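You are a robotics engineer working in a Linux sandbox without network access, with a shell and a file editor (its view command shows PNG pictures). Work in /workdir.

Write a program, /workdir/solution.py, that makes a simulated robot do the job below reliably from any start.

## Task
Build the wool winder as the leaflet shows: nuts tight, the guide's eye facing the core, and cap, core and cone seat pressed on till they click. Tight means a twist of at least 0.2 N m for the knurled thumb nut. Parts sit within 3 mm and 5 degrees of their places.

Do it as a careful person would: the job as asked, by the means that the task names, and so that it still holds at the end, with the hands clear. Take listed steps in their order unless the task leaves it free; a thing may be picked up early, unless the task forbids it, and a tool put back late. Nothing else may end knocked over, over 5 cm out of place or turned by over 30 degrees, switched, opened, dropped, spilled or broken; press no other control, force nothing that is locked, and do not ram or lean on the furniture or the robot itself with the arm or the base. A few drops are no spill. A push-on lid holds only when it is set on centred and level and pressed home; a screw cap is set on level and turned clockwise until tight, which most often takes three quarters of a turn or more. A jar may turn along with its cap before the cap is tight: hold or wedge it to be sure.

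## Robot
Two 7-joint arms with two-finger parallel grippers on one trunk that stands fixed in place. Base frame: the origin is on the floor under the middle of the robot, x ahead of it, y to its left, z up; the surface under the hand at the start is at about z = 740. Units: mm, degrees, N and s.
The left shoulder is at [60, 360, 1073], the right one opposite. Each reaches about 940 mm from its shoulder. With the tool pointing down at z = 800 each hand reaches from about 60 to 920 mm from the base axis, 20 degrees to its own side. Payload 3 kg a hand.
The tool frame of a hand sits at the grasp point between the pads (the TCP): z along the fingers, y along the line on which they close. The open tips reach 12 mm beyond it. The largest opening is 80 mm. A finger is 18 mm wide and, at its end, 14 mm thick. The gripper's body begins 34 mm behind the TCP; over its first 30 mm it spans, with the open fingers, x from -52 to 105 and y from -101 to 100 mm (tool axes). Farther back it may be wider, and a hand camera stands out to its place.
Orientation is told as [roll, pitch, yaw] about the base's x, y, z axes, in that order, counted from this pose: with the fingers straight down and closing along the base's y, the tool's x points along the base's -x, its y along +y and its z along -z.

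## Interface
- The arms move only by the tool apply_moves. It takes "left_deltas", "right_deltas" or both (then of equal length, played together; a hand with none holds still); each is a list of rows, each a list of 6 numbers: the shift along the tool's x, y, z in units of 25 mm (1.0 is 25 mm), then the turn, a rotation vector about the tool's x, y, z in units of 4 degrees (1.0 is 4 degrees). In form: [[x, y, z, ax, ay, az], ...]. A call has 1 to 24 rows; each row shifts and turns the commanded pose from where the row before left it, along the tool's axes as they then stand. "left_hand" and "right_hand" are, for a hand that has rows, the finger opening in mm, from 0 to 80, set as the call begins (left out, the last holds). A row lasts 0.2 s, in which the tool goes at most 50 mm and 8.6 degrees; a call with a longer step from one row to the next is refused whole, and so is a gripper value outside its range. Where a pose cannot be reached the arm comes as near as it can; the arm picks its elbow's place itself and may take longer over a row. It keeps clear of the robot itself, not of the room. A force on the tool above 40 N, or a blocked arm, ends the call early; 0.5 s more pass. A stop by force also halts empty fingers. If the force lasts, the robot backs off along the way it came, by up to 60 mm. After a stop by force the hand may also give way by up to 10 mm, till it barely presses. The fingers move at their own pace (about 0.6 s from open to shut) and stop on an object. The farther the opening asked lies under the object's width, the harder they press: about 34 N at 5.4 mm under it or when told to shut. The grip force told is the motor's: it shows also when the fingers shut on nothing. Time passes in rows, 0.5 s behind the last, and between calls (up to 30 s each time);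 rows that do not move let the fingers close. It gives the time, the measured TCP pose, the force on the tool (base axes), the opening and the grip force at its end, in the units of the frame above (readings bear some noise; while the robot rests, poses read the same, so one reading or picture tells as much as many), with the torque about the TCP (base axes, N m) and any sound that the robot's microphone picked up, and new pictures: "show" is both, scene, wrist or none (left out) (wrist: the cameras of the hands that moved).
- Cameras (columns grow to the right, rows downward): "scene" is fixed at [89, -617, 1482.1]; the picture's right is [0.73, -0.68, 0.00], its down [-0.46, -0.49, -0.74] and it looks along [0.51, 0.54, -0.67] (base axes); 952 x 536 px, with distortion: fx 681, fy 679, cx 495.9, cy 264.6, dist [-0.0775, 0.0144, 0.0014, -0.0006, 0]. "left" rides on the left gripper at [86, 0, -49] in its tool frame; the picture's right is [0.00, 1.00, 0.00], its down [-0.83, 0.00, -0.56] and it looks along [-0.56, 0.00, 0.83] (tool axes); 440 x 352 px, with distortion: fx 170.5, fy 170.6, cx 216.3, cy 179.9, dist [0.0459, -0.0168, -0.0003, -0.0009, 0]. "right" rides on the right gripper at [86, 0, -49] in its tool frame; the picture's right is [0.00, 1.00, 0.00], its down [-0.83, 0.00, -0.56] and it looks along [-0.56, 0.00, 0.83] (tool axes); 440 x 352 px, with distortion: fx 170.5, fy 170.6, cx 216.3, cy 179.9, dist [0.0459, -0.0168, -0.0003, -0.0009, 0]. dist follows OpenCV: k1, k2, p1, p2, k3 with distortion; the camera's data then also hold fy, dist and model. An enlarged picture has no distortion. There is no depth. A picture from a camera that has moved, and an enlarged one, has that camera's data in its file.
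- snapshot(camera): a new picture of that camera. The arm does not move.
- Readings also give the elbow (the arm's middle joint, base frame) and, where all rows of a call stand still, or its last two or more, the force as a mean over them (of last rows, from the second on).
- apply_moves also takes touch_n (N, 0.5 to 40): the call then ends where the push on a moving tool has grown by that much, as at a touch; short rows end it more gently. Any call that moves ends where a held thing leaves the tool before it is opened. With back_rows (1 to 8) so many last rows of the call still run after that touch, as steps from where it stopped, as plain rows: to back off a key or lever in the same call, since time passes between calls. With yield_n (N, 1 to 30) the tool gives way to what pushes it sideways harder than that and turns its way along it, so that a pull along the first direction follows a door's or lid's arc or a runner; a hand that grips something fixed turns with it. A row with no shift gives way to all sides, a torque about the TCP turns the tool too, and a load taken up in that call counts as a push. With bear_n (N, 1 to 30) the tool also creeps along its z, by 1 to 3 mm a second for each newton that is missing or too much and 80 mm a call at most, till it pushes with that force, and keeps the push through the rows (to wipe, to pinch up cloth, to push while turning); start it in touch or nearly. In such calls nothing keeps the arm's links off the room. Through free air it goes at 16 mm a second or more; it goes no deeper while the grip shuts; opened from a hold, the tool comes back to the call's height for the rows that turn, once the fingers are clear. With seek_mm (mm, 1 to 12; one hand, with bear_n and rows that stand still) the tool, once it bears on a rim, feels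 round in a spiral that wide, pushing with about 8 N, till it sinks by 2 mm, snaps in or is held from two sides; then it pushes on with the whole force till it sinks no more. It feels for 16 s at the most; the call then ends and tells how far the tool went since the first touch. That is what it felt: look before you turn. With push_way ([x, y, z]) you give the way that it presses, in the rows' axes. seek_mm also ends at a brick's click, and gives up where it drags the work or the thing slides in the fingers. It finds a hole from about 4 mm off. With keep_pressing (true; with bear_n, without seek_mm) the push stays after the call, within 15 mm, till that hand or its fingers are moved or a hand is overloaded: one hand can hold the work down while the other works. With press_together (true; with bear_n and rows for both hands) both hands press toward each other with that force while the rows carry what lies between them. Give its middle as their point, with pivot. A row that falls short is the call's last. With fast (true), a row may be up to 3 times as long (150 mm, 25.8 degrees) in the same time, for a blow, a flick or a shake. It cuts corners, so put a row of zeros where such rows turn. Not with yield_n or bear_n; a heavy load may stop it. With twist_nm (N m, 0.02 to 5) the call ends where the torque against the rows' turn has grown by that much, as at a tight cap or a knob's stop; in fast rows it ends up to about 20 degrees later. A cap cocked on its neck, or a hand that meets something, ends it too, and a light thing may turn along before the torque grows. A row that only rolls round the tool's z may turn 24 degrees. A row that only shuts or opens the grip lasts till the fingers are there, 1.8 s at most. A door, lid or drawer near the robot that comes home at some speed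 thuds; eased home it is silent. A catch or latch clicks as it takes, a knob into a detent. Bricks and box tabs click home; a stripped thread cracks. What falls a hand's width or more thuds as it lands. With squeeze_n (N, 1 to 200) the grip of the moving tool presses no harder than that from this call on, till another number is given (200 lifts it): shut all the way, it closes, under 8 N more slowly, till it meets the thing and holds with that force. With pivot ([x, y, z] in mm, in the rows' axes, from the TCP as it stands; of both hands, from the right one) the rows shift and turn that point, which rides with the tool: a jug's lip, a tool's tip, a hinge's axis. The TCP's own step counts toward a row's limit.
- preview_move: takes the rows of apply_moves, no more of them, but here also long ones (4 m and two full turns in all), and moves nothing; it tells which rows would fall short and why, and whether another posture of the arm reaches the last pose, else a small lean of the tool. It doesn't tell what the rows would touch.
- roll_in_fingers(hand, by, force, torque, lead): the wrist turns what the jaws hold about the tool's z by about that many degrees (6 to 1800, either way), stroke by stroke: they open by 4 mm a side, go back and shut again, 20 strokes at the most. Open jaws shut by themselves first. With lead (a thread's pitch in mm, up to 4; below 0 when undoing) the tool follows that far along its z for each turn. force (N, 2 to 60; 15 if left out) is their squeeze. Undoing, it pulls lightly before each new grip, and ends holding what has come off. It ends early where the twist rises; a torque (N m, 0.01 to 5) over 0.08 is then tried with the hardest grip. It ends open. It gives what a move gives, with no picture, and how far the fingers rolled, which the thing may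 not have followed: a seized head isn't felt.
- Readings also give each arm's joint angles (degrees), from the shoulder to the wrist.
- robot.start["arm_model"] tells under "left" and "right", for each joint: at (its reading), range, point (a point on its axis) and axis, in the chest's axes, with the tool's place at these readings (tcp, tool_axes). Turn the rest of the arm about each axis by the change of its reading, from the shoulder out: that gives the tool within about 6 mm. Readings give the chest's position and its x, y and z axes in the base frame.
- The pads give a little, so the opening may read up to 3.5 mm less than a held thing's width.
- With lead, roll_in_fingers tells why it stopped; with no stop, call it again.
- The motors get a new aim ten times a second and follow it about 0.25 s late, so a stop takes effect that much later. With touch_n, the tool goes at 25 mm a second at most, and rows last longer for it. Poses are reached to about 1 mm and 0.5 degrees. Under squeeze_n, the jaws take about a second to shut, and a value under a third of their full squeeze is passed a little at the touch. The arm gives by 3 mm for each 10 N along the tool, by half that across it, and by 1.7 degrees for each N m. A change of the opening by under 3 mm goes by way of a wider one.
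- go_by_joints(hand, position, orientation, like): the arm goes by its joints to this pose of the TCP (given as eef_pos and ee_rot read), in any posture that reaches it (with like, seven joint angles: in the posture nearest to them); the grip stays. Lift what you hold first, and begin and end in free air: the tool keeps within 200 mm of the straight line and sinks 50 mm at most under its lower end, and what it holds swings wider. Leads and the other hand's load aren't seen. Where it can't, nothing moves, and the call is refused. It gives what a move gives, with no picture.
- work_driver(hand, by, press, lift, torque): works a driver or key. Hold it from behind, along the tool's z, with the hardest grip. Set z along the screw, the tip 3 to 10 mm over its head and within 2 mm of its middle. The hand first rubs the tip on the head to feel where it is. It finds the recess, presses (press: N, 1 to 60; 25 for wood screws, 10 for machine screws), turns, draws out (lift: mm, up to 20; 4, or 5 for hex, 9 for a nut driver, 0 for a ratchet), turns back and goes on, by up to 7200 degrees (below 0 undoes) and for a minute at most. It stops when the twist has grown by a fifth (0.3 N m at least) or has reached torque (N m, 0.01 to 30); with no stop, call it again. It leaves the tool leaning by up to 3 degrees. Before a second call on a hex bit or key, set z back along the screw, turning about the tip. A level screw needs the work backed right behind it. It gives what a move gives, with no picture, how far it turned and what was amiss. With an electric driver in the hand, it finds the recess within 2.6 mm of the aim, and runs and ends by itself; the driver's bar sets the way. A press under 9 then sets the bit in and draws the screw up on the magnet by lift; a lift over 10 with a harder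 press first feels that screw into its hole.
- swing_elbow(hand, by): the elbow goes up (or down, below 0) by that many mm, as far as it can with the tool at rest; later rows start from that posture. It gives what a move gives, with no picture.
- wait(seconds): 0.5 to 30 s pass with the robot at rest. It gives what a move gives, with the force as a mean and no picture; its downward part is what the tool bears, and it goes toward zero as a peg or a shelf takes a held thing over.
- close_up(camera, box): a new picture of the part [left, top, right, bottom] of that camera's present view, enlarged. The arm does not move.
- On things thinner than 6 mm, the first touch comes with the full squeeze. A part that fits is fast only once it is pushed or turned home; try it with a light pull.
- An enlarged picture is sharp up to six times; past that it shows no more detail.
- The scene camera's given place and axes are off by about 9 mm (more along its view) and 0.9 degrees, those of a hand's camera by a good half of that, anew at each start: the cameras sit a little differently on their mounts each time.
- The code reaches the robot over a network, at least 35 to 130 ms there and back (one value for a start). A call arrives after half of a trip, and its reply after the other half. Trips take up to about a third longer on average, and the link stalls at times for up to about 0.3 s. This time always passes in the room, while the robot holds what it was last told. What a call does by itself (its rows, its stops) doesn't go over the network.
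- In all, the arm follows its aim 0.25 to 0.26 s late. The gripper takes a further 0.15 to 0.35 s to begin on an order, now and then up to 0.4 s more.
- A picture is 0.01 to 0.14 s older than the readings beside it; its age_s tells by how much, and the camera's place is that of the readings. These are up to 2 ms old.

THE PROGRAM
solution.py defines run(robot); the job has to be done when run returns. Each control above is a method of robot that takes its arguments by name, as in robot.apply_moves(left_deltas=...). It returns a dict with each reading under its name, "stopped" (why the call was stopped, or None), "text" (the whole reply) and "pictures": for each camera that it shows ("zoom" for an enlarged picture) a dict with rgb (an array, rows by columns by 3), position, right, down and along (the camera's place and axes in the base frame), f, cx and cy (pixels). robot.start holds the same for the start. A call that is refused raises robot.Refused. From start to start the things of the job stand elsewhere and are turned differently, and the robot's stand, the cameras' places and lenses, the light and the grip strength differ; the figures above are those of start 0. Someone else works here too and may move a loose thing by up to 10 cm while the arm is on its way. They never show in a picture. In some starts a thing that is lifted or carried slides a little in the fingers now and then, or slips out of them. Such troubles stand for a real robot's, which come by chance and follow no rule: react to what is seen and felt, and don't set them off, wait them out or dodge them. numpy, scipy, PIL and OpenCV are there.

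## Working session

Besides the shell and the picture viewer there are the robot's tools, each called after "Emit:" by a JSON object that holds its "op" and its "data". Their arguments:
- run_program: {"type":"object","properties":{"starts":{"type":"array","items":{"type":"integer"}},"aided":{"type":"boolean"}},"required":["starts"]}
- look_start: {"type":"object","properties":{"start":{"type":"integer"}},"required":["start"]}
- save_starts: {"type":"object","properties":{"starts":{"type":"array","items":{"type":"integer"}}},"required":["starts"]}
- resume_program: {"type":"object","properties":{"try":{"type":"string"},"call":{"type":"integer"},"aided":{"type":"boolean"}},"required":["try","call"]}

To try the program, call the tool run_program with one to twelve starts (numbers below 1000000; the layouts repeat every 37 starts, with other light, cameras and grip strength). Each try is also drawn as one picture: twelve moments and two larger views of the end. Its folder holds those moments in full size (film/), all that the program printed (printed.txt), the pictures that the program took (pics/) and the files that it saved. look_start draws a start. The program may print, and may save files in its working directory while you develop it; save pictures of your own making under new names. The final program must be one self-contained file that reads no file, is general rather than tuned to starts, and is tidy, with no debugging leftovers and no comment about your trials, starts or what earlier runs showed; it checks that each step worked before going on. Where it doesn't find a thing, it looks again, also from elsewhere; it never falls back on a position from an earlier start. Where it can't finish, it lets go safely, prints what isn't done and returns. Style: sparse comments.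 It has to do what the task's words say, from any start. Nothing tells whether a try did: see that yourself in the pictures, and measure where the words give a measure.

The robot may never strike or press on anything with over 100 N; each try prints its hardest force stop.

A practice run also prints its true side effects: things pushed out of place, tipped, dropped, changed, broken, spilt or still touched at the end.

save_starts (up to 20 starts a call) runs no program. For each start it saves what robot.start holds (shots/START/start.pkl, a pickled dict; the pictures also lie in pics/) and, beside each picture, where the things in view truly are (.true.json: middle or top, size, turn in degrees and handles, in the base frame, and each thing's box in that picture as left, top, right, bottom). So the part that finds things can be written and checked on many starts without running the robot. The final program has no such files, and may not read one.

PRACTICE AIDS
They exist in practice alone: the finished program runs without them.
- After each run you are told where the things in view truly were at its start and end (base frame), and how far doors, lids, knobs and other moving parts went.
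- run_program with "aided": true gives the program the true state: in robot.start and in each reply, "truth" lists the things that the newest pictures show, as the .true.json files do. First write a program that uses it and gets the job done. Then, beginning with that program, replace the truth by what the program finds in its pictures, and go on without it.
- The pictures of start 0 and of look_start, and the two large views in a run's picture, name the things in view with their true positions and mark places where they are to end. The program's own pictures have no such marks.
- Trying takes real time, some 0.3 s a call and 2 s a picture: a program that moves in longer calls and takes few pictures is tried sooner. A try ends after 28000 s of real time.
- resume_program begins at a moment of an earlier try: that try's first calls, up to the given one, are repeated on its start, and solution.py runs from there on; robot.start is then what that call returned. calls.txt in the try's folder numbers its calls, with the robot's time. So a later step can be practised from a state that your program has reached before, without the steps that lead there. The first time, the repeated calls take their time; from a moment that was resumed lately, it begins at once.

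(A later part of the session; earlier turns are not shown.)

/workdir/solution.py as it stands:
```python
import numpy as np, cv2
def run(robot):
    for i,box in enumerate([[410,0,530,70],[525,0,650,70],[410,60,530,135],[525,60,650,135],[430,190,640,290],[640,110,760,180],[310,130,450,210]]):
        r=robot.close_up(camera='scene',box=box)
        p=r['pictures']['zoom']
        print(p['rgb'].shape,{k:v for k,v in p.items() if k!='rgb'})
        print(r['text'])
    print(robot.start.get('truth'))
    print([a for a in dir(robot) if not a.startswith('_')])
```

View /tmp/a.png

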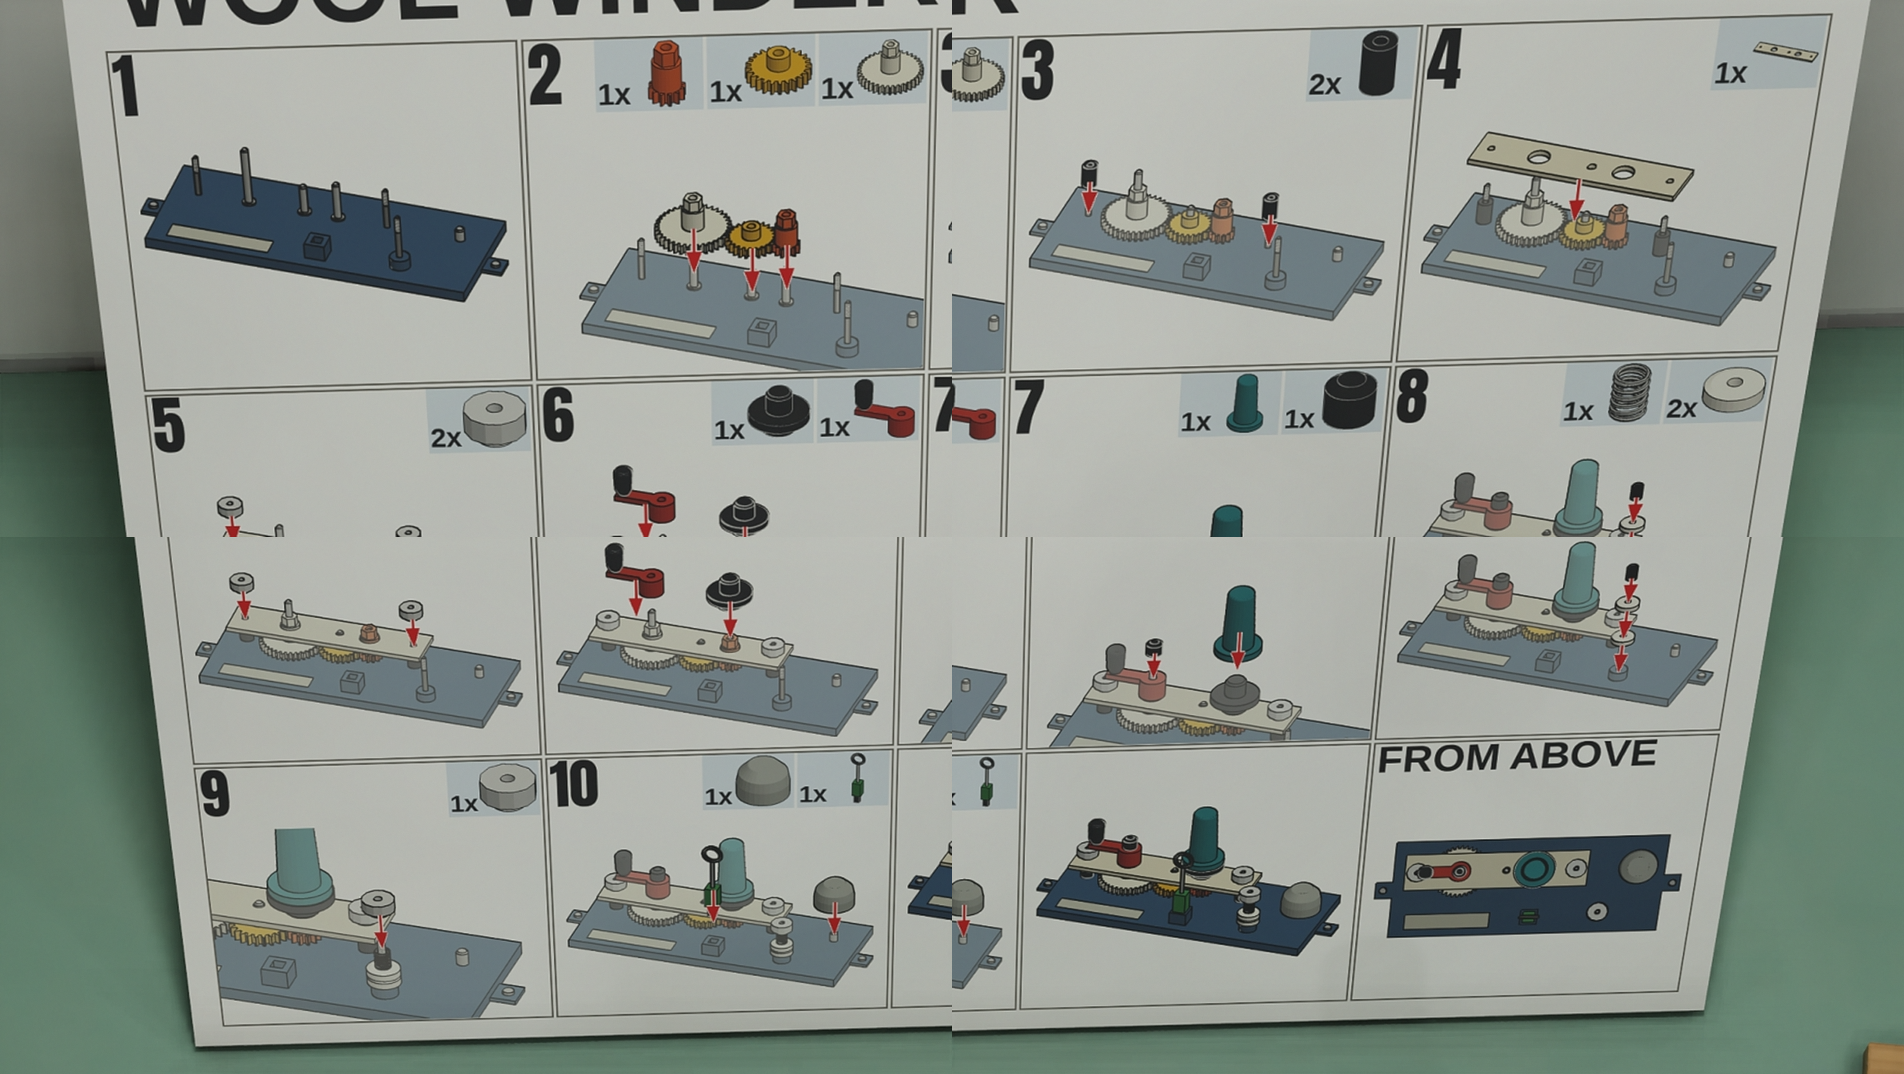

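View /tmp/b.png

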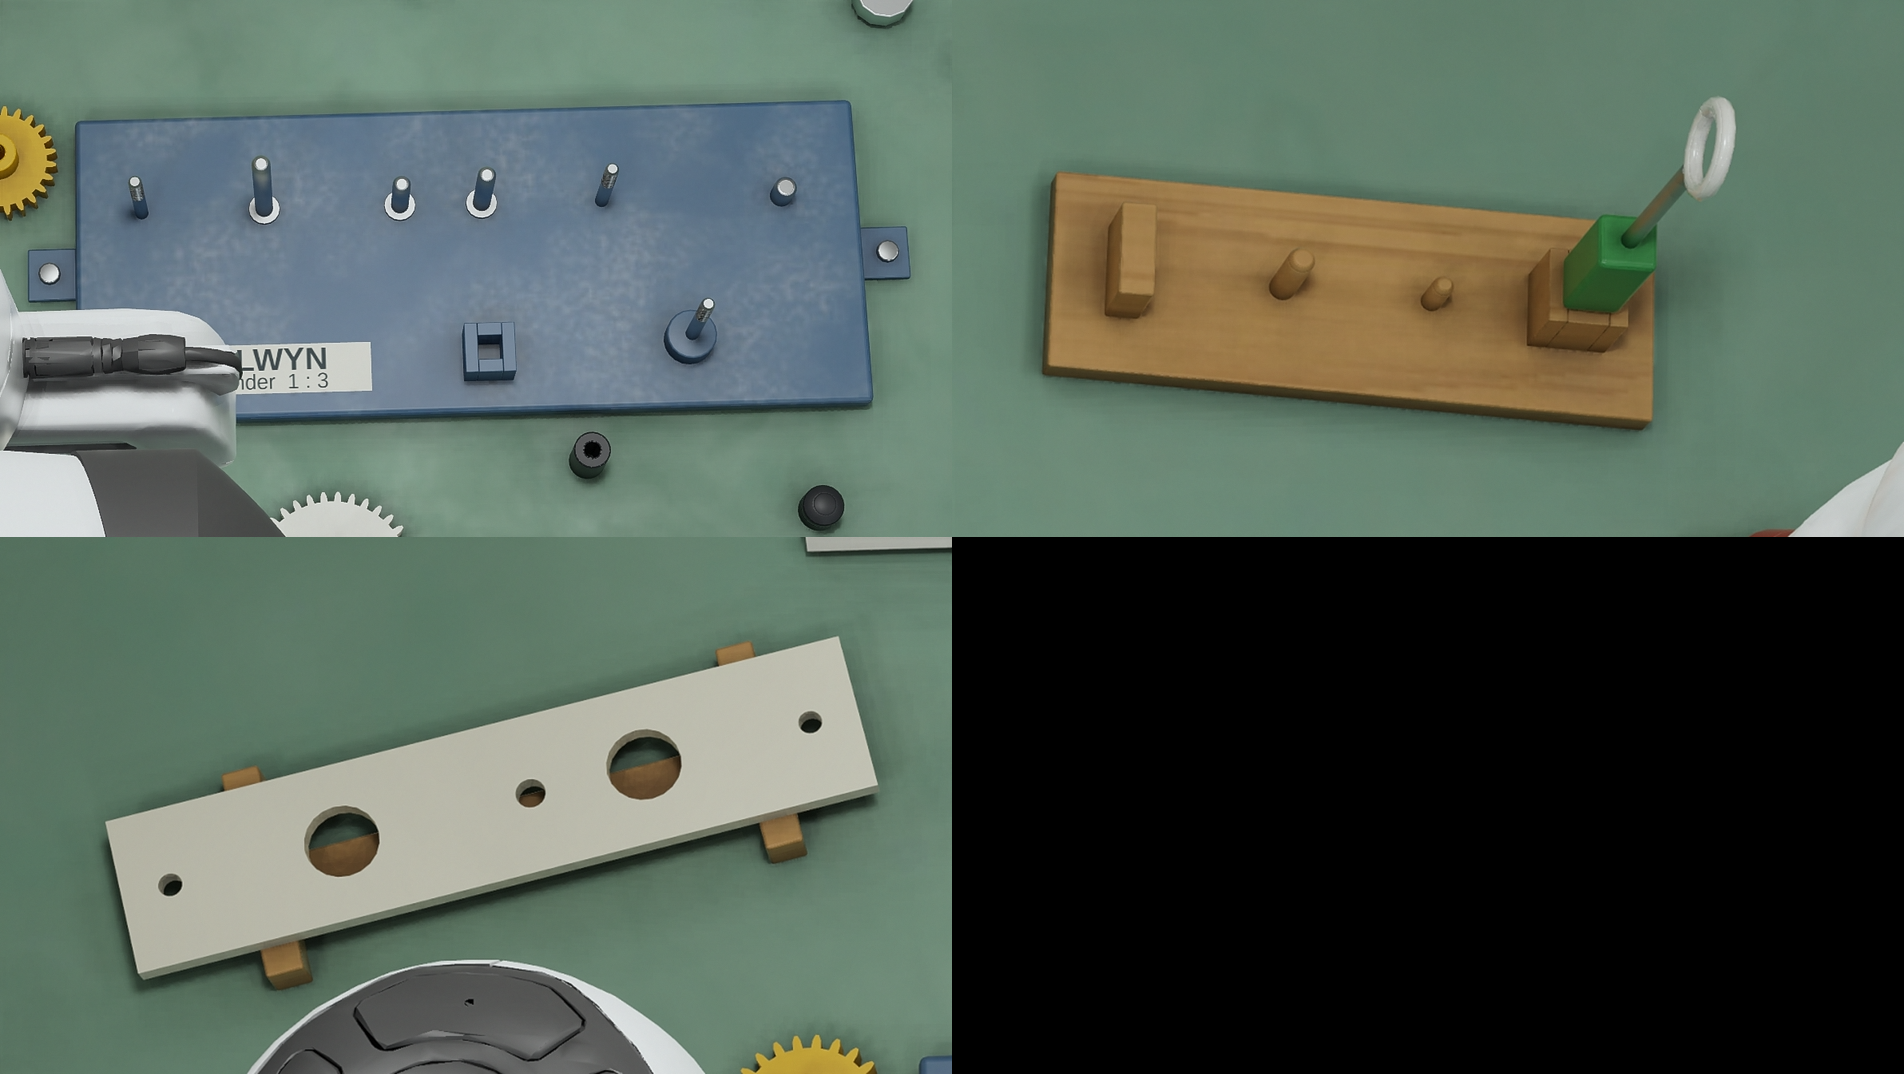

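```bash
cd /workdir; python3 -c "
import json,glob,collections,numpy as np,pickle
D=collections.defaultdict(list)
for i in range(20):
    seen={}
    for c in ['scene','left','right']:
        for t in json.load(open(f'shots/{i}/pics/000_{c}.true.json'))['things']:
            seen[(t['name'],tuple(t['centre']))]=t
    for t in seen.values(): D[t['name']].append(t['centre']+[t['yaw'],t['tilt']]+t['size'])
    d=pickle.load(open(f'shots/{i}/start.pkl','rb'))
    s=d['pictures']['scene']
    print(i,len(seen),s['position'],s['f'],d['pictures']['left']['f'],d['pictures']['right']['f'],d['left_eef_pos'],d['right_eef_pos'],d['chest position'])
for k,v in D.items():
    v=np.array(v); print(k,len(v),v.min(0),v.max(0))
for k in ['gear cover','yarn guide','red crank']:
    print(k); print(np.array(D[k])[:,:5])
"
python3 -c "
import cv2,numpy as np
ims=[cv2.resize(cv2.imread(f'/workdir/shots/{i}/pics/000_scene.png'),(634,357),interpolation=cv2.INTER_AREA) for i in range(6,18)]
m=np.vstack([np.hstack(ims[j*3:j*3+3]) for j in range(4)])
cv2.imwrite(f'/tmp/m1.png',m)
"
```

```text
0 16 [  89.  -617.  1482.1] 681.0 170.5 170.5 [550.1, 232.0, 1036.6] [562.1, -225.8, 1072.5] [-0.0, -0.1, 1073.0]
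1 16 [ 136.8  949.6 1776.7] 696.2 170.5 170.5 [503.5, 169.6, 1109.3] [463.5, -223.7, 1025.1] [-0.1, 0.1, 1073.0]
2 16 [ 333.6  178.4 1905.4] 595.5 170.5 170.5 [503.5, 306.4, 1051.8] [561.7, -171.8, 1042.5] [0.1, -0.1, 1073.0]
3 16 [ 153.1  771.4 1448.4] 616.4 170.5 170.5 [540.5, 296.3, 1097.6] [588.9, -95.3, 1115.5] [0.0, -0.1, 1073.0]
4 16 [ 263.1  643.7 1477.8] 546.2 170.5 170.5 [565.7, 127.7, 1117.5] [574.8, -303.3, 1022.0] [0.2, -0.0, 1073.0]
5 16 [  37.2 1233.5 2050.6] 696.2 170.5 170.5 [568.8, 271.6, 1113.6] [496.7, -176.3, 1033.6] [-0.0, 0.0, 1073.2]
6 16 [ 349.8 -859.7 1458.5] 696.2 170.5 170.5 [587.0, 216.1, 1033.8] [503.3, -280.2, 1045.9] [-0.3, 0.0, 1073.1]
7 16 [ 250.7 -324.2 1873.1] 644.6 170.5 170.5 [515.3, 236.4, 1074.2] [478.2, -206.2, 1108.7] [0.1, -0.1, 1073.0]
8 16 [ 381.7  -14.6 1921.7] 696.2 170.5 170.5 [559.5, 347.1, 1041.7] [549.9, -193.5, 1013.1] [0.0, 0.0, 1072.9]
9 16 [ 384.3  758.4 1488.5] 627.4 170.5 170.5 [545.3, 237.5, 1107.7] [565.1, -265.5, 1025.3] [-0.2, -0.0, 1072.9]
10 16 [ 276.2  853.6 1425.2] 575.6 170.5 170.5 [584.5, 226.1, 1096.0] [534.6, -242.9, 1020.0] [0.0, 0.1, 1073.0]
11 16 [ 195.9 -857.6 1834.5] 696.2 170.5 170.5 [437.4, 381.9, 1050.1] [619.1, -25.3, 1104.6] [-0.1, 0.1, 1073.0]
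12 16 [ 243.2 -647.  1502.7] 570.8 170.5 170.5 [568.5, 279.6, 1071.9] [596.5, -146.2, 1119.7] [0.2, -0.1, 1073.1]
13 16 [ 200.9  695.1 1556. ] 625.9 170.5 170.5 [635.0, 179.0, 1093.1] [530.9, -238.8, 1041.9] [0.0, -0.1, 1073.0]
14 16 [ 209.2 -750.3 1284.4] 696.2 170.5 170.5 [616.9, 236.8, 1062.7] [571.3, -274.2, 1100.6] [-0.2, -0.1, 1072.9]
15 16 [ 241.   805.1 1287.8] 628.8 170.5 170.5 [490.9, 212.1, 1041.1] [581.7, -178.1, 1017.6] [-0.0, 0.2, 1073.1]
16 16 [ 273.4  263.1 1859.7] 641.0 170.5 170.5 [556.5, 328.8, 1101.8] [678.1, -79.2, 1116.3] [0.0, -0.0, 1073.1]
17 16 [ 359.9 -808.5 1515.1] 583.1 170.5 170.5 [529.6, 234.2, 1063.0] [532.7, -264.2, 1101.6] [-0.0, -0.1, 1073.1]
18 16 [ 298.9 -732.  1522.9] 551.9 170.5 170.5 [532.0, 291.2, 1053.5] [559.4, -184.3, 1094.4] [-0.0, 0.1, 1073.1]
19 16 [ 104.4 -663.9 1465.4] 696.2 170.5 170.5 [574.6, 393.7, 1114.1] [578.5, -159.1, 1075.3] [0.3, -0.0, 1073.1]
large white gear 20 [ 393.    7.  762. -146.    0.   75.   75.   44.] [936. 522. 762. 177.   0.  75.  75.  44.]
yellow gear 20 [ 398.  155.  751. -176.    0.   51.   51.   22.] [810. 589. 751. 134.   0.  51.  51.  22.]
small orange gear 20 [ 474.   65.  762. -172.    0.   27.   27.   44.] [872. 602. 762. 154.   0.  27.  27.  44.]
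black spacer 40 [ 353.  -27.  752. -175.    0.   16.   16.   25.] [895. 549. 752. 141.   0.  16.  16.  25.]
gear cover 20 [706. 190. 757. -98.   0. 236.  52.   6.] [808. 439. 757. -76.   0. 236.  52.   6.]
red crank 20 [ 408. -538.  753. -164.   17.   69.   30.   58.] [832.  78. 773. 139.  88.  69.  30.  58.]
black platter 20 [ 359. -558.  760. -150.    0.   54.   54.   41.] [901.  89. 760. 172.   0.  54.  54.  41.]
yarn guide 20 [ 674. -422.  807.  -25.    0.   29.   16.  117.] [ 846. -176.  807.   11.    0.   29.   16.  117.]
white tension disc 40 [ 371. -464.  744. -165.    0.   28.   28.    9.] [908. 129. 744. 176.   0.  28.  28.   9.]
tension spring 20 [ 457. -416.  749. -165.    0.   13.   13.   18.] [931.  15. 757. 161.   0.  13.  13.  18.]
black axle cap 20 [ 465. -336.  748. -155.    0.   18.   18.   16.] [793. 159. 748. 150.   0.  18.  18.  16.]
teal core 20 [ 401. -499.  781. -175.    0.   52.   52.   82.] [938.  65. 781. 150.   0.  52.  52.  82.]
knurled thumb nut 40 [ 379. -169.  748. -174.    0.   27.   27.   16.] [838. 419. 748. 170.   0.  27.  27.  16.]
gear cover
[[706. 398. 757. -85.   0.]
 [751. 302. 757. -87.   0.]
 [800. 417. 757. -76.   0.]
 [767. 439. 757. -92.   0.]
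 [766. 190. 757. -86.   0.]
 [774. 325. 757. -88.   0.]
 [808. 282. 757. -86.   0.]
 [760. 247. 757. -88.   0.]
 [762. 406. 757. -92.   0.]
 [741. 322. 757. -93.   0.]
 [756. 298. 757. -91.   0.]
 [787. 369. 757. -89.   0.]
 [760. 333. 757. -91.   0.]
 [751. 273. 757. -94.   0.]
 [795. 262. 757. -90.   0.]
 [789. 275. 757. -94.   0.]
 [720. 301. 757. -79.   0.]
 [716. 277. 757. -76.   0.]
 [760. 283. 757. -88.   0.]
 [752. 396. 757. -98.   0.]]
yarn guide
[[ 757. -300.  807.    0.    0.]
 [ 760. -408.  807.    6.    0.]
 [ 828. -288.  807.   -7.    0.]
 [ 761. -176.  807.   -2.    0.]
 [ 715. -376.  807.  -16.    0.]
 [ 674. -379.  807.   -1.    0.]
 [ 809. -363.  807.    4.    0.]
 [ 741. -422.  807.   -1.    0.]
 [ 795. -313.  807.    9.    0.]
 [ 761. -358.  807.   -6.    0.]
 [ 767. -369.  807.    7.    0.]
 [ 688. -235.  807.  -25.    0.]
 [ 740. -308.  807.    3.    0.]
 [ 790. -410.  807.    8.    0.]
 [ 846. -373.  807.    0.    0.]
 [ 694. -416.  807.  -12.    0.]
 [ 725. -286.  807.   -8.    0.]
 [ 689. -392.  807.  -18.    0.]
 [ 793. -421.  807.    0.    0.]
 [ 754. -212.  807.   11.    0.]]
red crank
[[ 758.  -74.  764.  139.   23.]
 [ 533. -538.  764.  108.   23.]
 [ 720. -348.  764.   21.   23.]
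 [ 613.  -21.  773. -144.   17.]
 [ 646. -485.  764.  -45.   23.]
 [ 516. -260.  764.  -28.   23.]
 [ 593. -354.  764.  -29.   23.]
 [ 666. -290.  757.   69.   75.]
 [ 702. -197.  753.  -47.   88.]
 [ 490. -203.  764. -130.   23.]
 [ 408.  -58.  764.  109.   23.]
 [ 454.   78.  764.  -92.   23.]
 [ 408.  -51.  764.   46.   23.]
 [ 703. -143.  764.  -34.   23.]
 [ 770. -232.  764.  123.   23.]
 [ 516. -392.  764.   61.   23.]
 [ 585. -214.  764.  -78.   23.]
 [ 832. -345.  764.   33.   23.]
 [ 651. -321.  764. -164.   23.]
 [ 605. -296.  764. -158.   23.]]
```

View /tmp/m1.png

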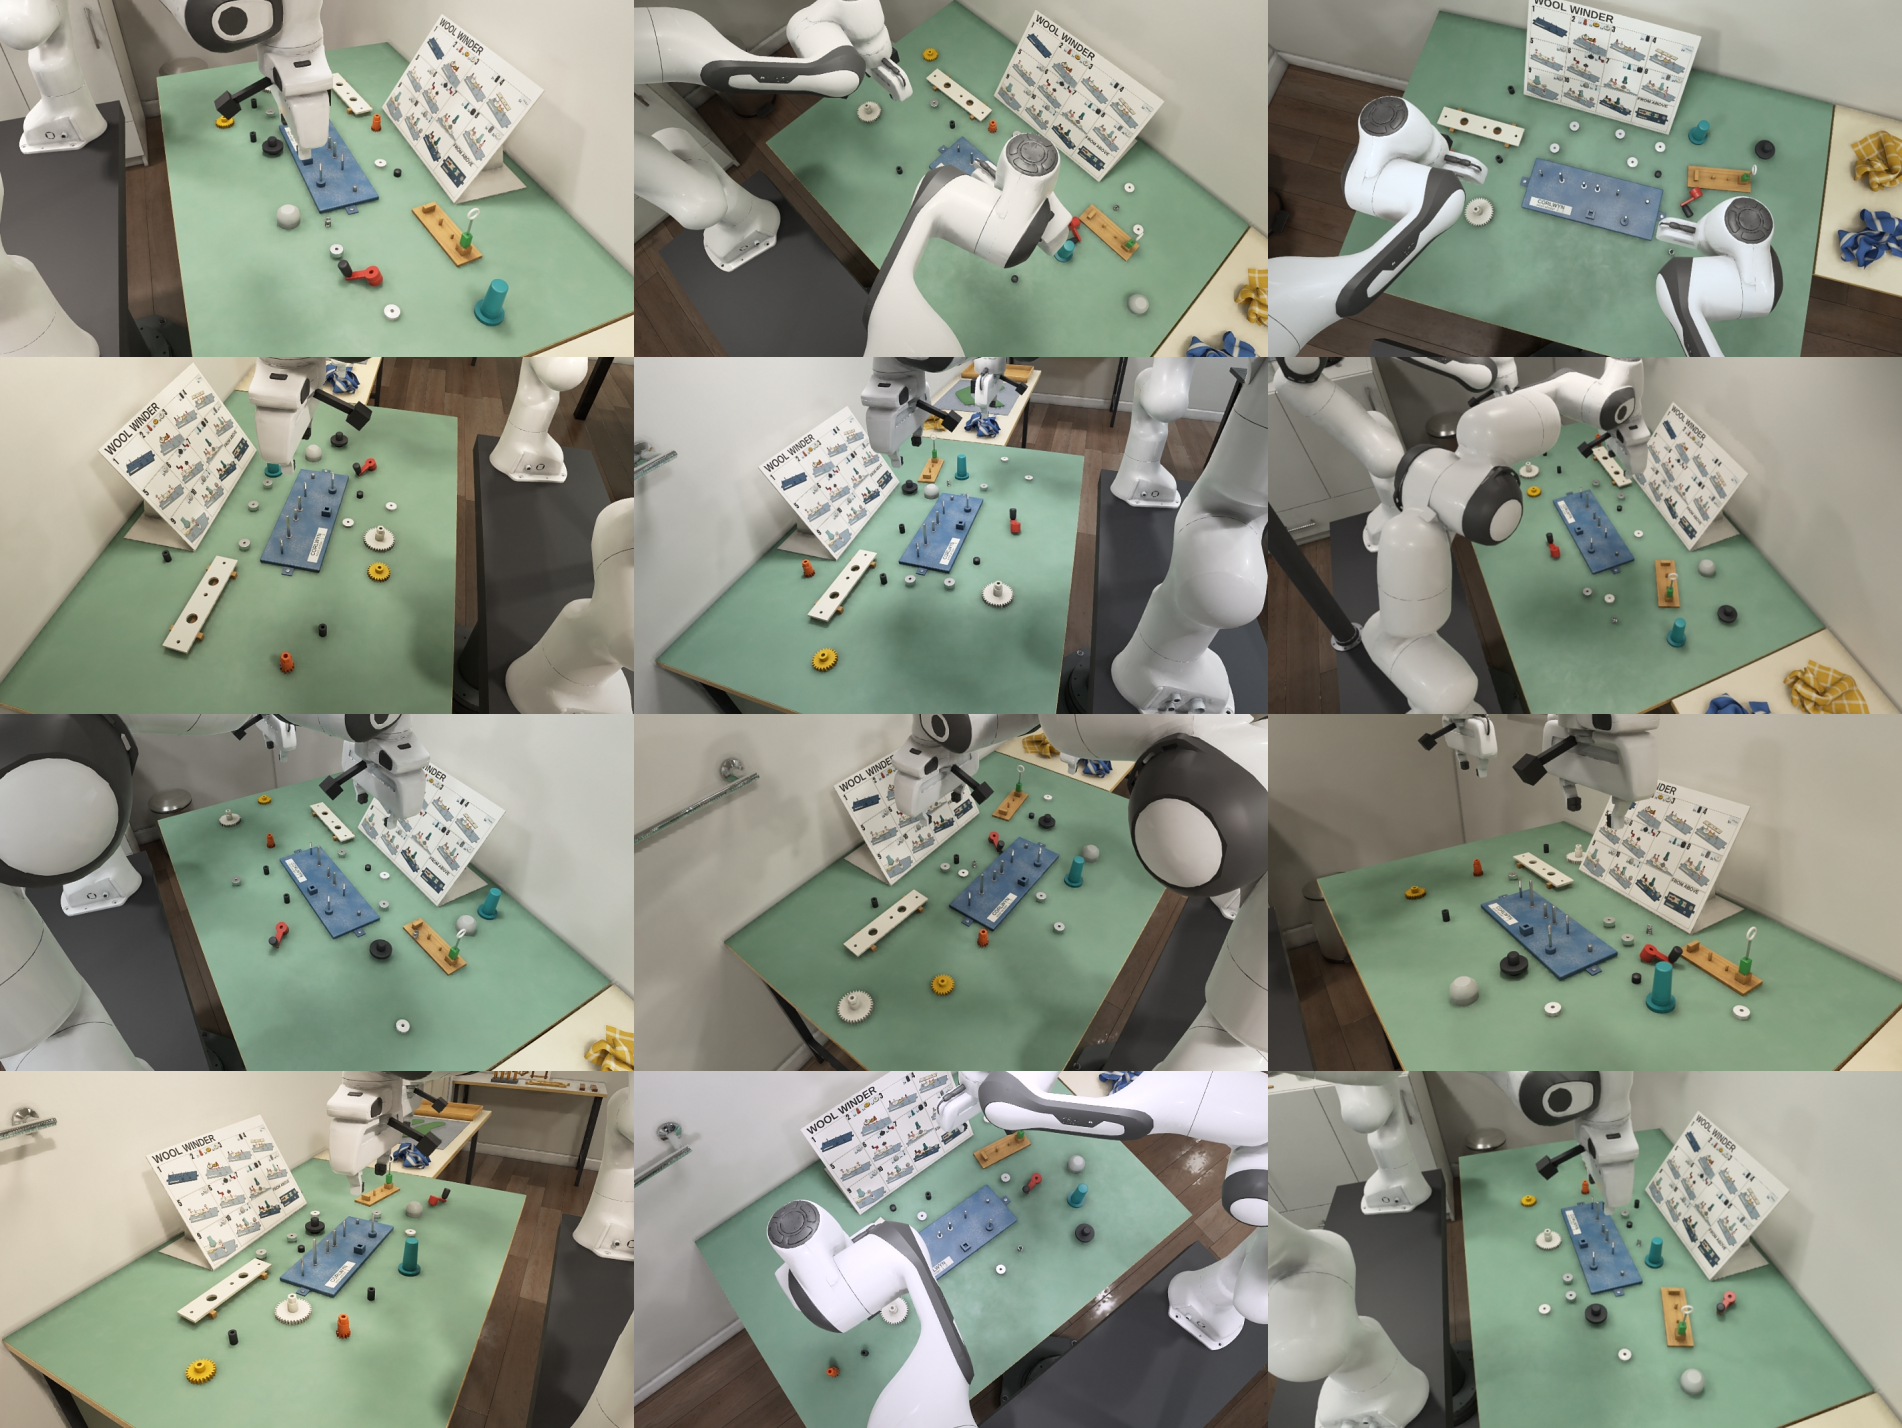

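```bash
mkdir -p /workdir/dev && cd /workdir && cat > dev/lib0.py <<'EOF'
import numpy as np, cv2, pickle, time, os
from scipy.spatial.transform import Rotation as Rot
R0=np.diag([-1.,1,-1])
def rpy(a): return Rot.from_euler('xyz',a,degrees=True).as_matrix()@R0
def torpy(R): return Rot.from_matrix(R@R0).as_euler('xyz',degrees=True)
LOG=[]
class Arm:
    def __init__(s,robot,side):
        s.r=robot;s.side=side;s.take(robot.start);s.cp=s.p.copy();s.cR=s.R.copy()
    def take(s,r):
        s.last=r;s.p=np.array(r[s.side+'_eef_pos'],float);s.R=rpy(r[s.side+'_ee_rot'])
        s.F=np.array(r[s.side+'_contact_force']);s.T=np.array(r[s.side+'_wrist_torque']);s.w=r[s.side+'_gripper_width'];s.q=r[s.side+'_joint angles']
    def rows(s,p,R,mm=45,deg=8,n=None,frm=None):
        p0,Ra=frm or (s.cp,s.cR)
        rv=Rot.from_matrix(Ra.T@R).as_rotvec()
        n=n or max(1,int(np.ceil(max(np.linalg.norm(p-p0)/mm,np.degrees(np.linalg.norm(rv))/deg))))
        out=[];Rc=Ra
        for i in range(n):
            out.append(list(Rc.T@(p-p0)/n/25)+list(np.degrees(rv)/n/4));Rc=Rc@Rot.from_rotvec(rv/n).as_matrix()
        return [[float(x) for x in r] for r in out]
    def call(s,rows,hand=None,**k):
        k[s.side+'_deltas']=rows
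        if hand is not None:k[s.side+'_hand']=hand
        r=s.r.apply_moves(**k);s.take(r);return r
    def go(s,p,R=None,mm=45,deg=8,hand=None,**k):
        p=np.array(p,float);R=s.cR if R is None else R
        rows=s.rows(p,R,mm,deg)
        for i in range(0,len(rows),24):
            r=s.call(rows[i:i+24],hand,**k)
            if r['stopped']:break
        s.cp=p;s.cR=R
        if r['stopped']:s.cp=s.p.copy();s.cR=s.R.copy()
        return r
    def err(s): return np.round(s.p-s.cp,2),np.round(np.degrees(Rot.from_matrix(s.R@s.cR.T).as_rotvec()),2)
    def snap(s,tag=''):
        r=s.r.snapshot(camera=s.side);p=r['pictures'][s.side];s.pic=p
        LOG.append(dict(tag=tag,side=s.side,p=s.p.copy(),R=s.R.copy(),pic=p,truth=r.get('truth')));return p
    def zoomat(s,X,half,tag=''):
        c=s.p+s.R@np.array([86,0,-49.]);d=s.R.T@(np.array(X)-c)
        x=d[1];y=d@[-.829,0,-.559];z=d@[-.559,0,.829]
        u=216.3+170.5*x/z;v=179.9+170.5*y/z;h=half*170.5/z
        box=[int(max(0,u-h*1.25)),int(max(0,v-h)),int(min(440,u+h*1.25)),int(min(352,v+h))]
        r=s.r.close_up(camera=s.side,box=box);p=r['pictures']['zoom']
        LOG.append(dict(tag=tag,side=s.side,p=s.p.copy(),R=s.R.copy(),pic=p,box=box));return p
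def save(): pickle.dump(LOG,open('log.pkl','wb'))
EOF
cat dev/lib0.py > solution.py; cat >> solution.py <<'EOF'
def run(robot):
    print(os.getcwd(),os.path.exists('/workdir/dev/lib0.py'))
    L=Arm(robot,'left');Rr=Arm(robot,'right')
    T={}
    for t in robot.start['truth']: T.setdefault(t['name'],[]).append(np.array(t['centre']))
    t0=time.time()
    def look(A,X,half,tag,yaw=0,back=0,h=110):
        R=rpy([0,0,yaw]);r=A.go(np.array([X[0],X[1],740+h])+R[:,0]*back,R)
        print(tag,A.err(),r['clock'],round(time.time()-t0,1),r['stopped'])
        A.zoomat(X,half,tag)
    Rr.go([500,-350,1000])
    L.go([500,300,950])
    print(L.last['text'])
    for n,hf in [('large white gear',50),('yellow gear',35),('small orange gear',35),('black spacer',20),('knurled thumb nut',20)]:
        look(L,T[n][0],hf,n)
    look(L,[680,130,770],100,'base',h=150)
    L.snap('base')
    L.go([500,400,1000])
    for n,hf in [('red crank',50),('black platter',40),('white tension disc',20),('tension spring',18),('black axle cap',18),('teal core',60)]:
        X=T[n][0];Rr.go([X[0],X[1],920]);look(Rr,X,hf,n,back=20,h=130 if 'core' in n else 100);Rr.go([X[0],X[1],920])
    look(Rr,T['yarn guide'][0],75,'guide',back=40,h=170)
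    Rr.snap('x')
    print(time.time()-t0)
    save()
EOF
```

```text
(no output)
```

Emit:
{"op": "run_program", "data": {"starts": [2], "aided": true}}

```text
start 2: the program ran to its end; ended at 43 s after 43 calls; force stops 0; side effects: none; picture: runs/004_start2/film.png
truly, at the start (base frame, mm): large white gear middle [506.0, 175.0, 762.0], turned 125.0 degrees; yellow gear middle [699.0, 319.0, 751.0], turned 84.0 degrees; small orange gear middle [720.0, 602.0, 762.0], turned 77.0 degrees; black spacer middle [556.0, 61.0, 752.0], turned -111.0 degrees; black spacer middle [473.0, 549.0, 752.0], turned -69.0 degrees; gear cover middle [800.0, 417.0, 757.0], turned -76.0 degrees; red crank middle [720.0, -348.0, 764.0], turned 21.0 degrees; black platter middle [612.0, -175.0, 760.0], turned -10.0 degrees; yarn guide middle [828.0, -288.0, 807.0], turned -7.0 degrees; white tension disc middle [639.0, -269.0, 744.0], turned 96.0 degrees; white tension disc middle [792.0, 129.0, 744.0], turned 78.0 degrees; tension spring middle [735.0, -126.0, 749.0], turned 154.0 degrees; black axle cap middle [532.0, -39.0, 748.0], turned -46.0 degrees; teal core middle [817.0, -17.0, 781.0], turned -92.0 degrees; knurled thumb nut middle [606.0, 333.0, 748.0], turned -142.0 degrees; knurled thumb nut middle [767.0, -83.0, 748.0], turned 155.0 degrees
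truly, at the end (base frame, mm): large white gear middle [506.0, 175.0, 762.0], turned 125.0 degrees; yellow gear middle [699.0, 319.0, 751.0], turned 84.0 degrees; small orange gear middle [720.0, 602.0, 762.0], turned 77.0 degrees; black spacer middle [556.0, 61.0, 752.0], turned -111.0 degrees; gear cover middle [800.0, 417.0, 757.0], turned -76.0 degrees; red crank middle [720.0, -348.0, 764.0], turned 21.0 degrees; black platter middle [612.0, -175.0, 760.0], turned -10.0 degrees; yarn guide middle [828.0, -288.0, 807.0], turned -7.0 degrees; white tension disc middle [639.0, -269.0, 744.0], turned 96.0 degrees; white tension disc middle [792.0, 129.0, 744.0], turned 78.0 degrees; tension spring middle [735.0, -126.0, 749.0], turned 154.0 degrees; black axle cap middle [532.0, -39.0, 748.0], turned -46.0 degrees; teal core middle [817.0, -17.0, 781.0], turned -92.0 degrees; knurled thumb nut middle [606.0, 333.0, 748.0], turned -142.0 degrees; knurled thumb nut middle [767.0, -83.0, 748.0], turned 155.0 degrees; knurled thumb nut middle [819.0, 248.0, 748.0], turned -16.0 degrees
/workdir/runs/004_start2 True
clock: 2.8
left_eef_pos: [500.9, 300.0, 949.4]
left_ee_rot: [0.0, 0.0, 0.0]
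left_contact_force: [0.5, 0.3, 0.4]
left_wrist_torque: [0.05, 0.03, 0.02]
left_gripper_width: 79.9
left_grip_force: 0.0
left_joint angles: [2.9, -6.5, 4.9, 146.2, 0.8, 40.3, 7.2]
left_elbow: [107.1, 353.0, 1395.5]
right_eef_pos: [498.8, -349.4, 998.5]
right_ee_rot: [0.0, 0.0, 0.1]
right_contact_force: [-0.6, -0.5, 0.5]
right_wrist_torque: [0.04, -0.03, -0.02]
right_gripper_width: 80.1
right_grip_force: 0.0
right_joint angles: [7.4, -13.0, -6.0, 144.7, -1.8, 48.3, 2.7]
right_elbow: [72.1, -367.3, 1399.6]
left joints allow a turn about the tool's z of: [220.0, -110.0]
chest position: [-0.1, -0.2, 1073.0]
chest axes: [[1.0, 0.0, 0.0002], [0.0, 1.0, 0.0], [-0.0002, 0.0, 1.0]]
large white gear (array([-0.2, -1.5,  1.2]), array([ 0.2,  0.1, -0. ])) 4.2 3.1 None
yellow gear (array([ 0.7, -1.5,  1.6]), array([-0.1,  0.2,  0. ])) 6.2 5.9 None
small orange gear (array([ 0.5, -1.4,  0. ]), array([-0.2,  0. ,  0. ])) 8.3 8.9 None
black spacer (array([0. , 0.2, 0. ]), array([0.2, 0. , 0.2])) 11.6 12.0 None
knurled thumb nut (array([0.3, 1.2, 0.2]), array([-0.2,  0. ,  0. ])) 13.7 14.9 None
base (array([-0.2,  1.2,  0.9]), array([0.2, 0.1, 0.1])) 15.4 17.0 None
red crank (array([-0.7, -1.5,  1. ]), array([ 0. , -0.1,  0. ])) 20.6 23.9 None
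black platter (array([-1.2,  0. , -0.3]), array([ 0. , -0.1,  0.1])) 24.4 29.0 None
white tension disc (array([ 0.6, -0.6,  0.1]), array([ 0. , -0.1,  0. ])) 27.7 32.8 None
tension spring (array([ 1.3, -0.7,  1.7]), array([ 0. , -0.1,  0. ])) 31.2 37.7 None
black axle cap (array([ 0. , -0.3,  1. ]), array([0. , 0. , 0.1])) 34.9 43.0 None
teal core (array([-27.3,  -1.5,   0.3]), array([0. , 0. , 0.1])) 39.5 48.4 None
guide (array([-24.6,  -3.6,   2.6]), array([ 0.2, -0.1,  0.1])) 43.1 53.2 None
55.26395344734192
```

```bash
cd /workdir; cat > dev/mont.py <<'EOF'
import sys,pickle,cv2,numpy as np
def mont(ims,cols,out,cell=None,labels=None):
    if cell is None: cell=(max(i.shape[1] for i in ims),max(i.shape[0] for i in ims))
    W,H=cell;rows=(len(ims)+cols-1)//cols
    M=np.zeros((rows*H,cols*W,3),np.uint8)
    for k,im in enumerate(ims):
        if im.ndim==2: im=np.dstack([im]*3)
        s=min(W/im.shape[1],H/im.shape[0])
        if abs(s-1)>1e-3: im=cv2.resize(im,(min(W,int(im.shape[1]*s)),min(H,int(im.shape[0]*s))),interpolation=cv2.INTER_AREA if s<1 else cv2.INTER_CUBIC)
        y,x=k//cols*H,k%cols*W;M[y:y+im.shape[0],x:x+im.shape[1]]=im
        if labels: cv2.putText(M,str(labels[k]),(x+3,y+14),0,.5,(0,255,255),1)
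    cv2.imwrite(out,M)
if __name__=='__main__':
    L=pickle.load(open(sys.argv[1],'rb'))
    a,b=(int(sys.argv[2]),int(sys.argv[3])) if len(sys.argv)>3 else (0,len(L))
    L=L[a:b]
    for e in L: print(e['tag'],e['pic']['rgb'].shape,e['pic']['f'],e.get('box'))
    mont([e['pic']['rgb'][...,::-1] for e in L],int(sys.argv[4]) if len(sys.argv)>4 else 4,'/tmp/a.png',(476,380),[f"{a+i} {e['tag']}" for i,e in enumerate(L)])
EOF
python3 dev/mont.py runs/004_start2/log.pkl
```

```text
large white gear (351, 440, 3) 572.5 [152, 121, 282, 226]
yellow gear (351, 440, 3) 857.4 [174, 132, 261, 202]
small orange gear (351, 440, 3) 809.4 [171, 136, 264, 210]
black spacer (351, 440, 3) 1460.1 [190, 148, 240, 189]
knurled thumb nut (351, 440, 3) 1499.2 [190, 146, 240, 186]
base (351, 440, 3) 334.9 [102, 68, 327, 249]
base (352, 440, 3) 170.5 None
red crank (351, 440, 3) 578.5 [152, 146, 282, 250]
black platter (351, 440, 3) 732.2 [165, 156, 267, 238]
white tension disc (351, 440, 3) 1573.8 [193, 166, 240, 204]
tension spring (351, 440, 3) 1710.8 [195, 169, 238, 204]
black axle cap (351, 440, 3) 1705.0 [194, 170, 238, 205]
teal core (351, 440, 3) 555.9 [149, 155, 285, 263]
guide (351, 440, 3) 501.5 [143, 150, 294, 270]
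x (352, 440, 3) 170.5 None
```

View /tmp/a.png

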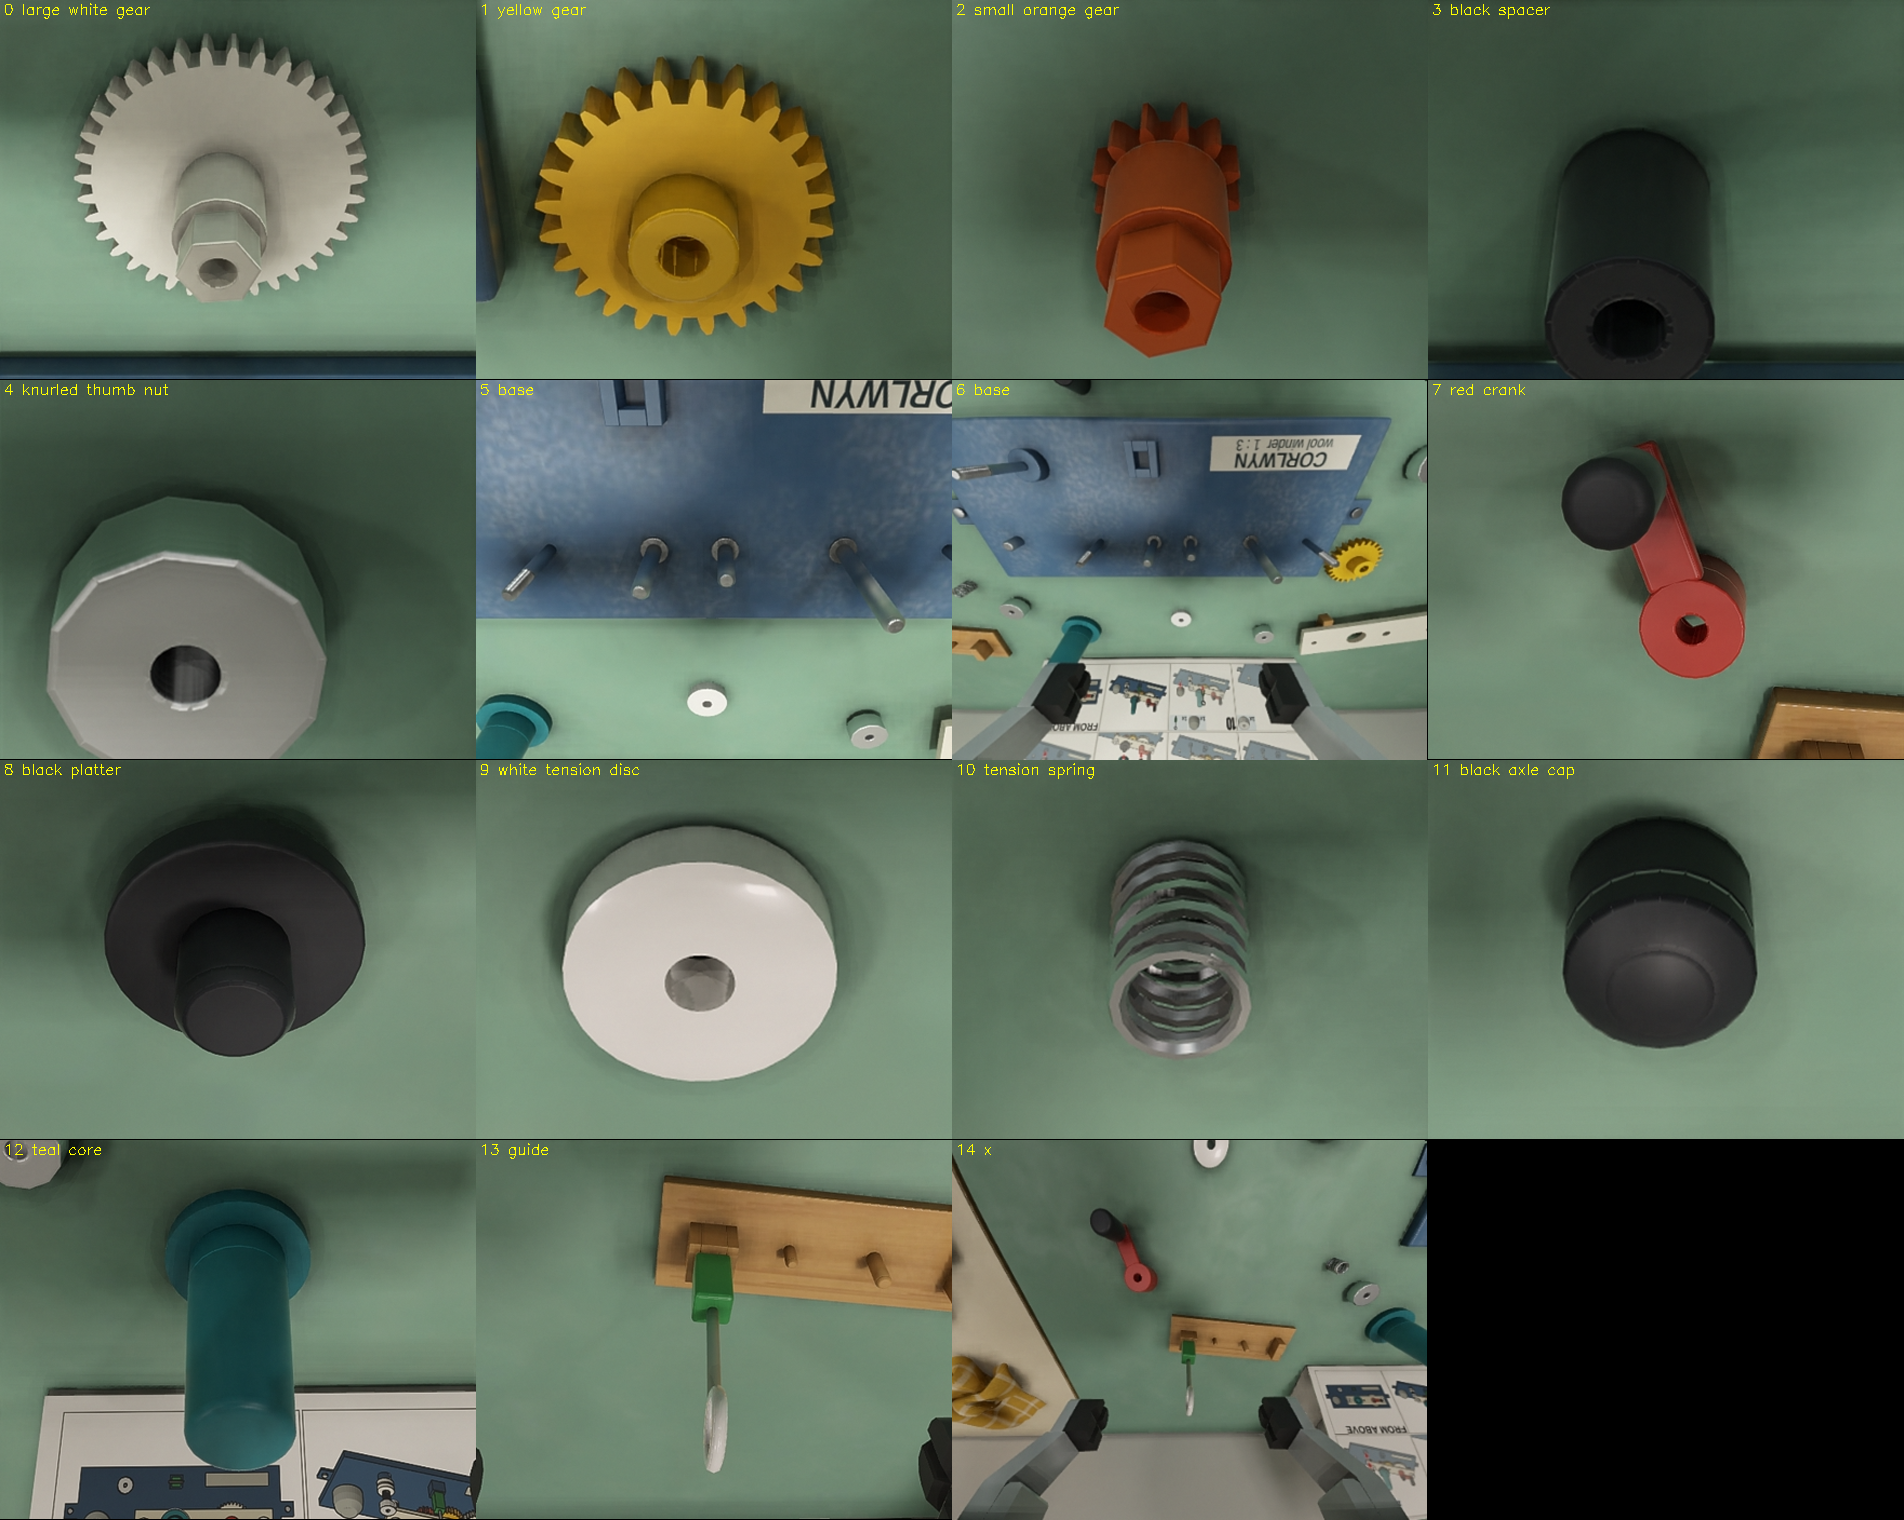

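```bash
cd /workdir; python3 -c "
import json,glob,collections,numpy as np,pickle
for i in range(20):
    seen={}
    for c in ['scene','left','right']:
        for t in json.load(open(f'shots/{i}/pics/000_{c}.true.json'))['things']:
            seen[(t['name'],tuple(t['centre']))]=t
    o=[]
    P=np.array([t['centre'][:2] for t in seen.values()])
    for t in seen.values():
        x,y,z=t['centre'];d=np.hypot(x-60,abs(y)-360)
        if d>780:o.append(f\"{t['name'].split()[-1]}({x:.0f},{y:.0f}):{d:.0f}\")
        if t['tilt'] not in(0,23) or (t['name']=='tension spring' and z!=749): o.append('**'+t['name']+str(t['centre'])+str(t['tilt']))
    D=np.linalg.norm(P[:,None]-P[None],axis=2)+np.eye(len(P))*1e3
    a,b=np.unravel_index(D.argmin(),D.shape);N=[t['name'] for t in seen.values()]
    print(i,o,'| min',round(D.min()),N[a],N[b])
"
```

```text
0 ['spacer(890,301):832', 'platter(901,-265):846', 'spring(845,-305):787'] | min 59 black spacer knurled thumb nut
1 ['disc(908,-364):848', 'cap(762,13):783'] | min 85 gear cover knurled thumb nut
2 ['core(817,-17):831'] | min 54 tension spring knurled thumb nut
3 ['**red crank[613.0, -21.0, 773.0]17'] | min 47 small orange gear black spacer
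4 ['spacer(780,-27):793'] | min 59 black spacer white tension disc
5 [] | min 75 white tension disc black axle cap
6 ['gear(823,95):808'] | min 52 white tension disc black axle cap
7 ['**red crank[666.0, -290.0, 757.0]75', 'disc(888,-324):829'] | min 59 red crank teal core
8 ['spacer(889,360):829', '**red crank[702.0, -197.0, 753.0]88', 'platter(896,-359):836', 'disc(771,-17):789', 'disc(833,-80):822', 'core(893,-174):854', 'nut(838,34):844'] | min 76 white tension disc black axle cap
9 ['spacer(877,226):828'] | min 66 teal core knurled thumb nut
10 ['gear(872,285):815'] | min 66 black spacer knurled thumb nut
11 [] | min 57 black axle cap knurled thumb nut
12 ['disc(772,22):788', '**tension spring[711.0, -207.0, 757.0]0', 'core(938,-230):888'] | min 58 white tension disc black axle cap
13 [] | min 45 black spacer knurled thumb nut
14 ['gear(936,287):879', 'spacer(888,391):829', 'guide(846,-373):786', 'spring(826,-138):798'] | min 73 black axle cap teal core
15 ['disc(817,-144):787', 'spring(931,-242):879', 'nut(794,15):811', 'nut(816,119):793'] | min 60 black axle cap knurled thumb nut
16 ['disc(842,-259):788'] | min 78 red crank knurled thumb nut
17 [] | min 49 black axle cap knurled thumb nut
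18 ['spacer(895,277):839', 'nut(798,-53):799'] | min 50 black axle cap knurled thumb nut
19 ['disc(864,-231):814', 'cap(773,40):782'] | min 60 black axle cap knurled thumb nut
```

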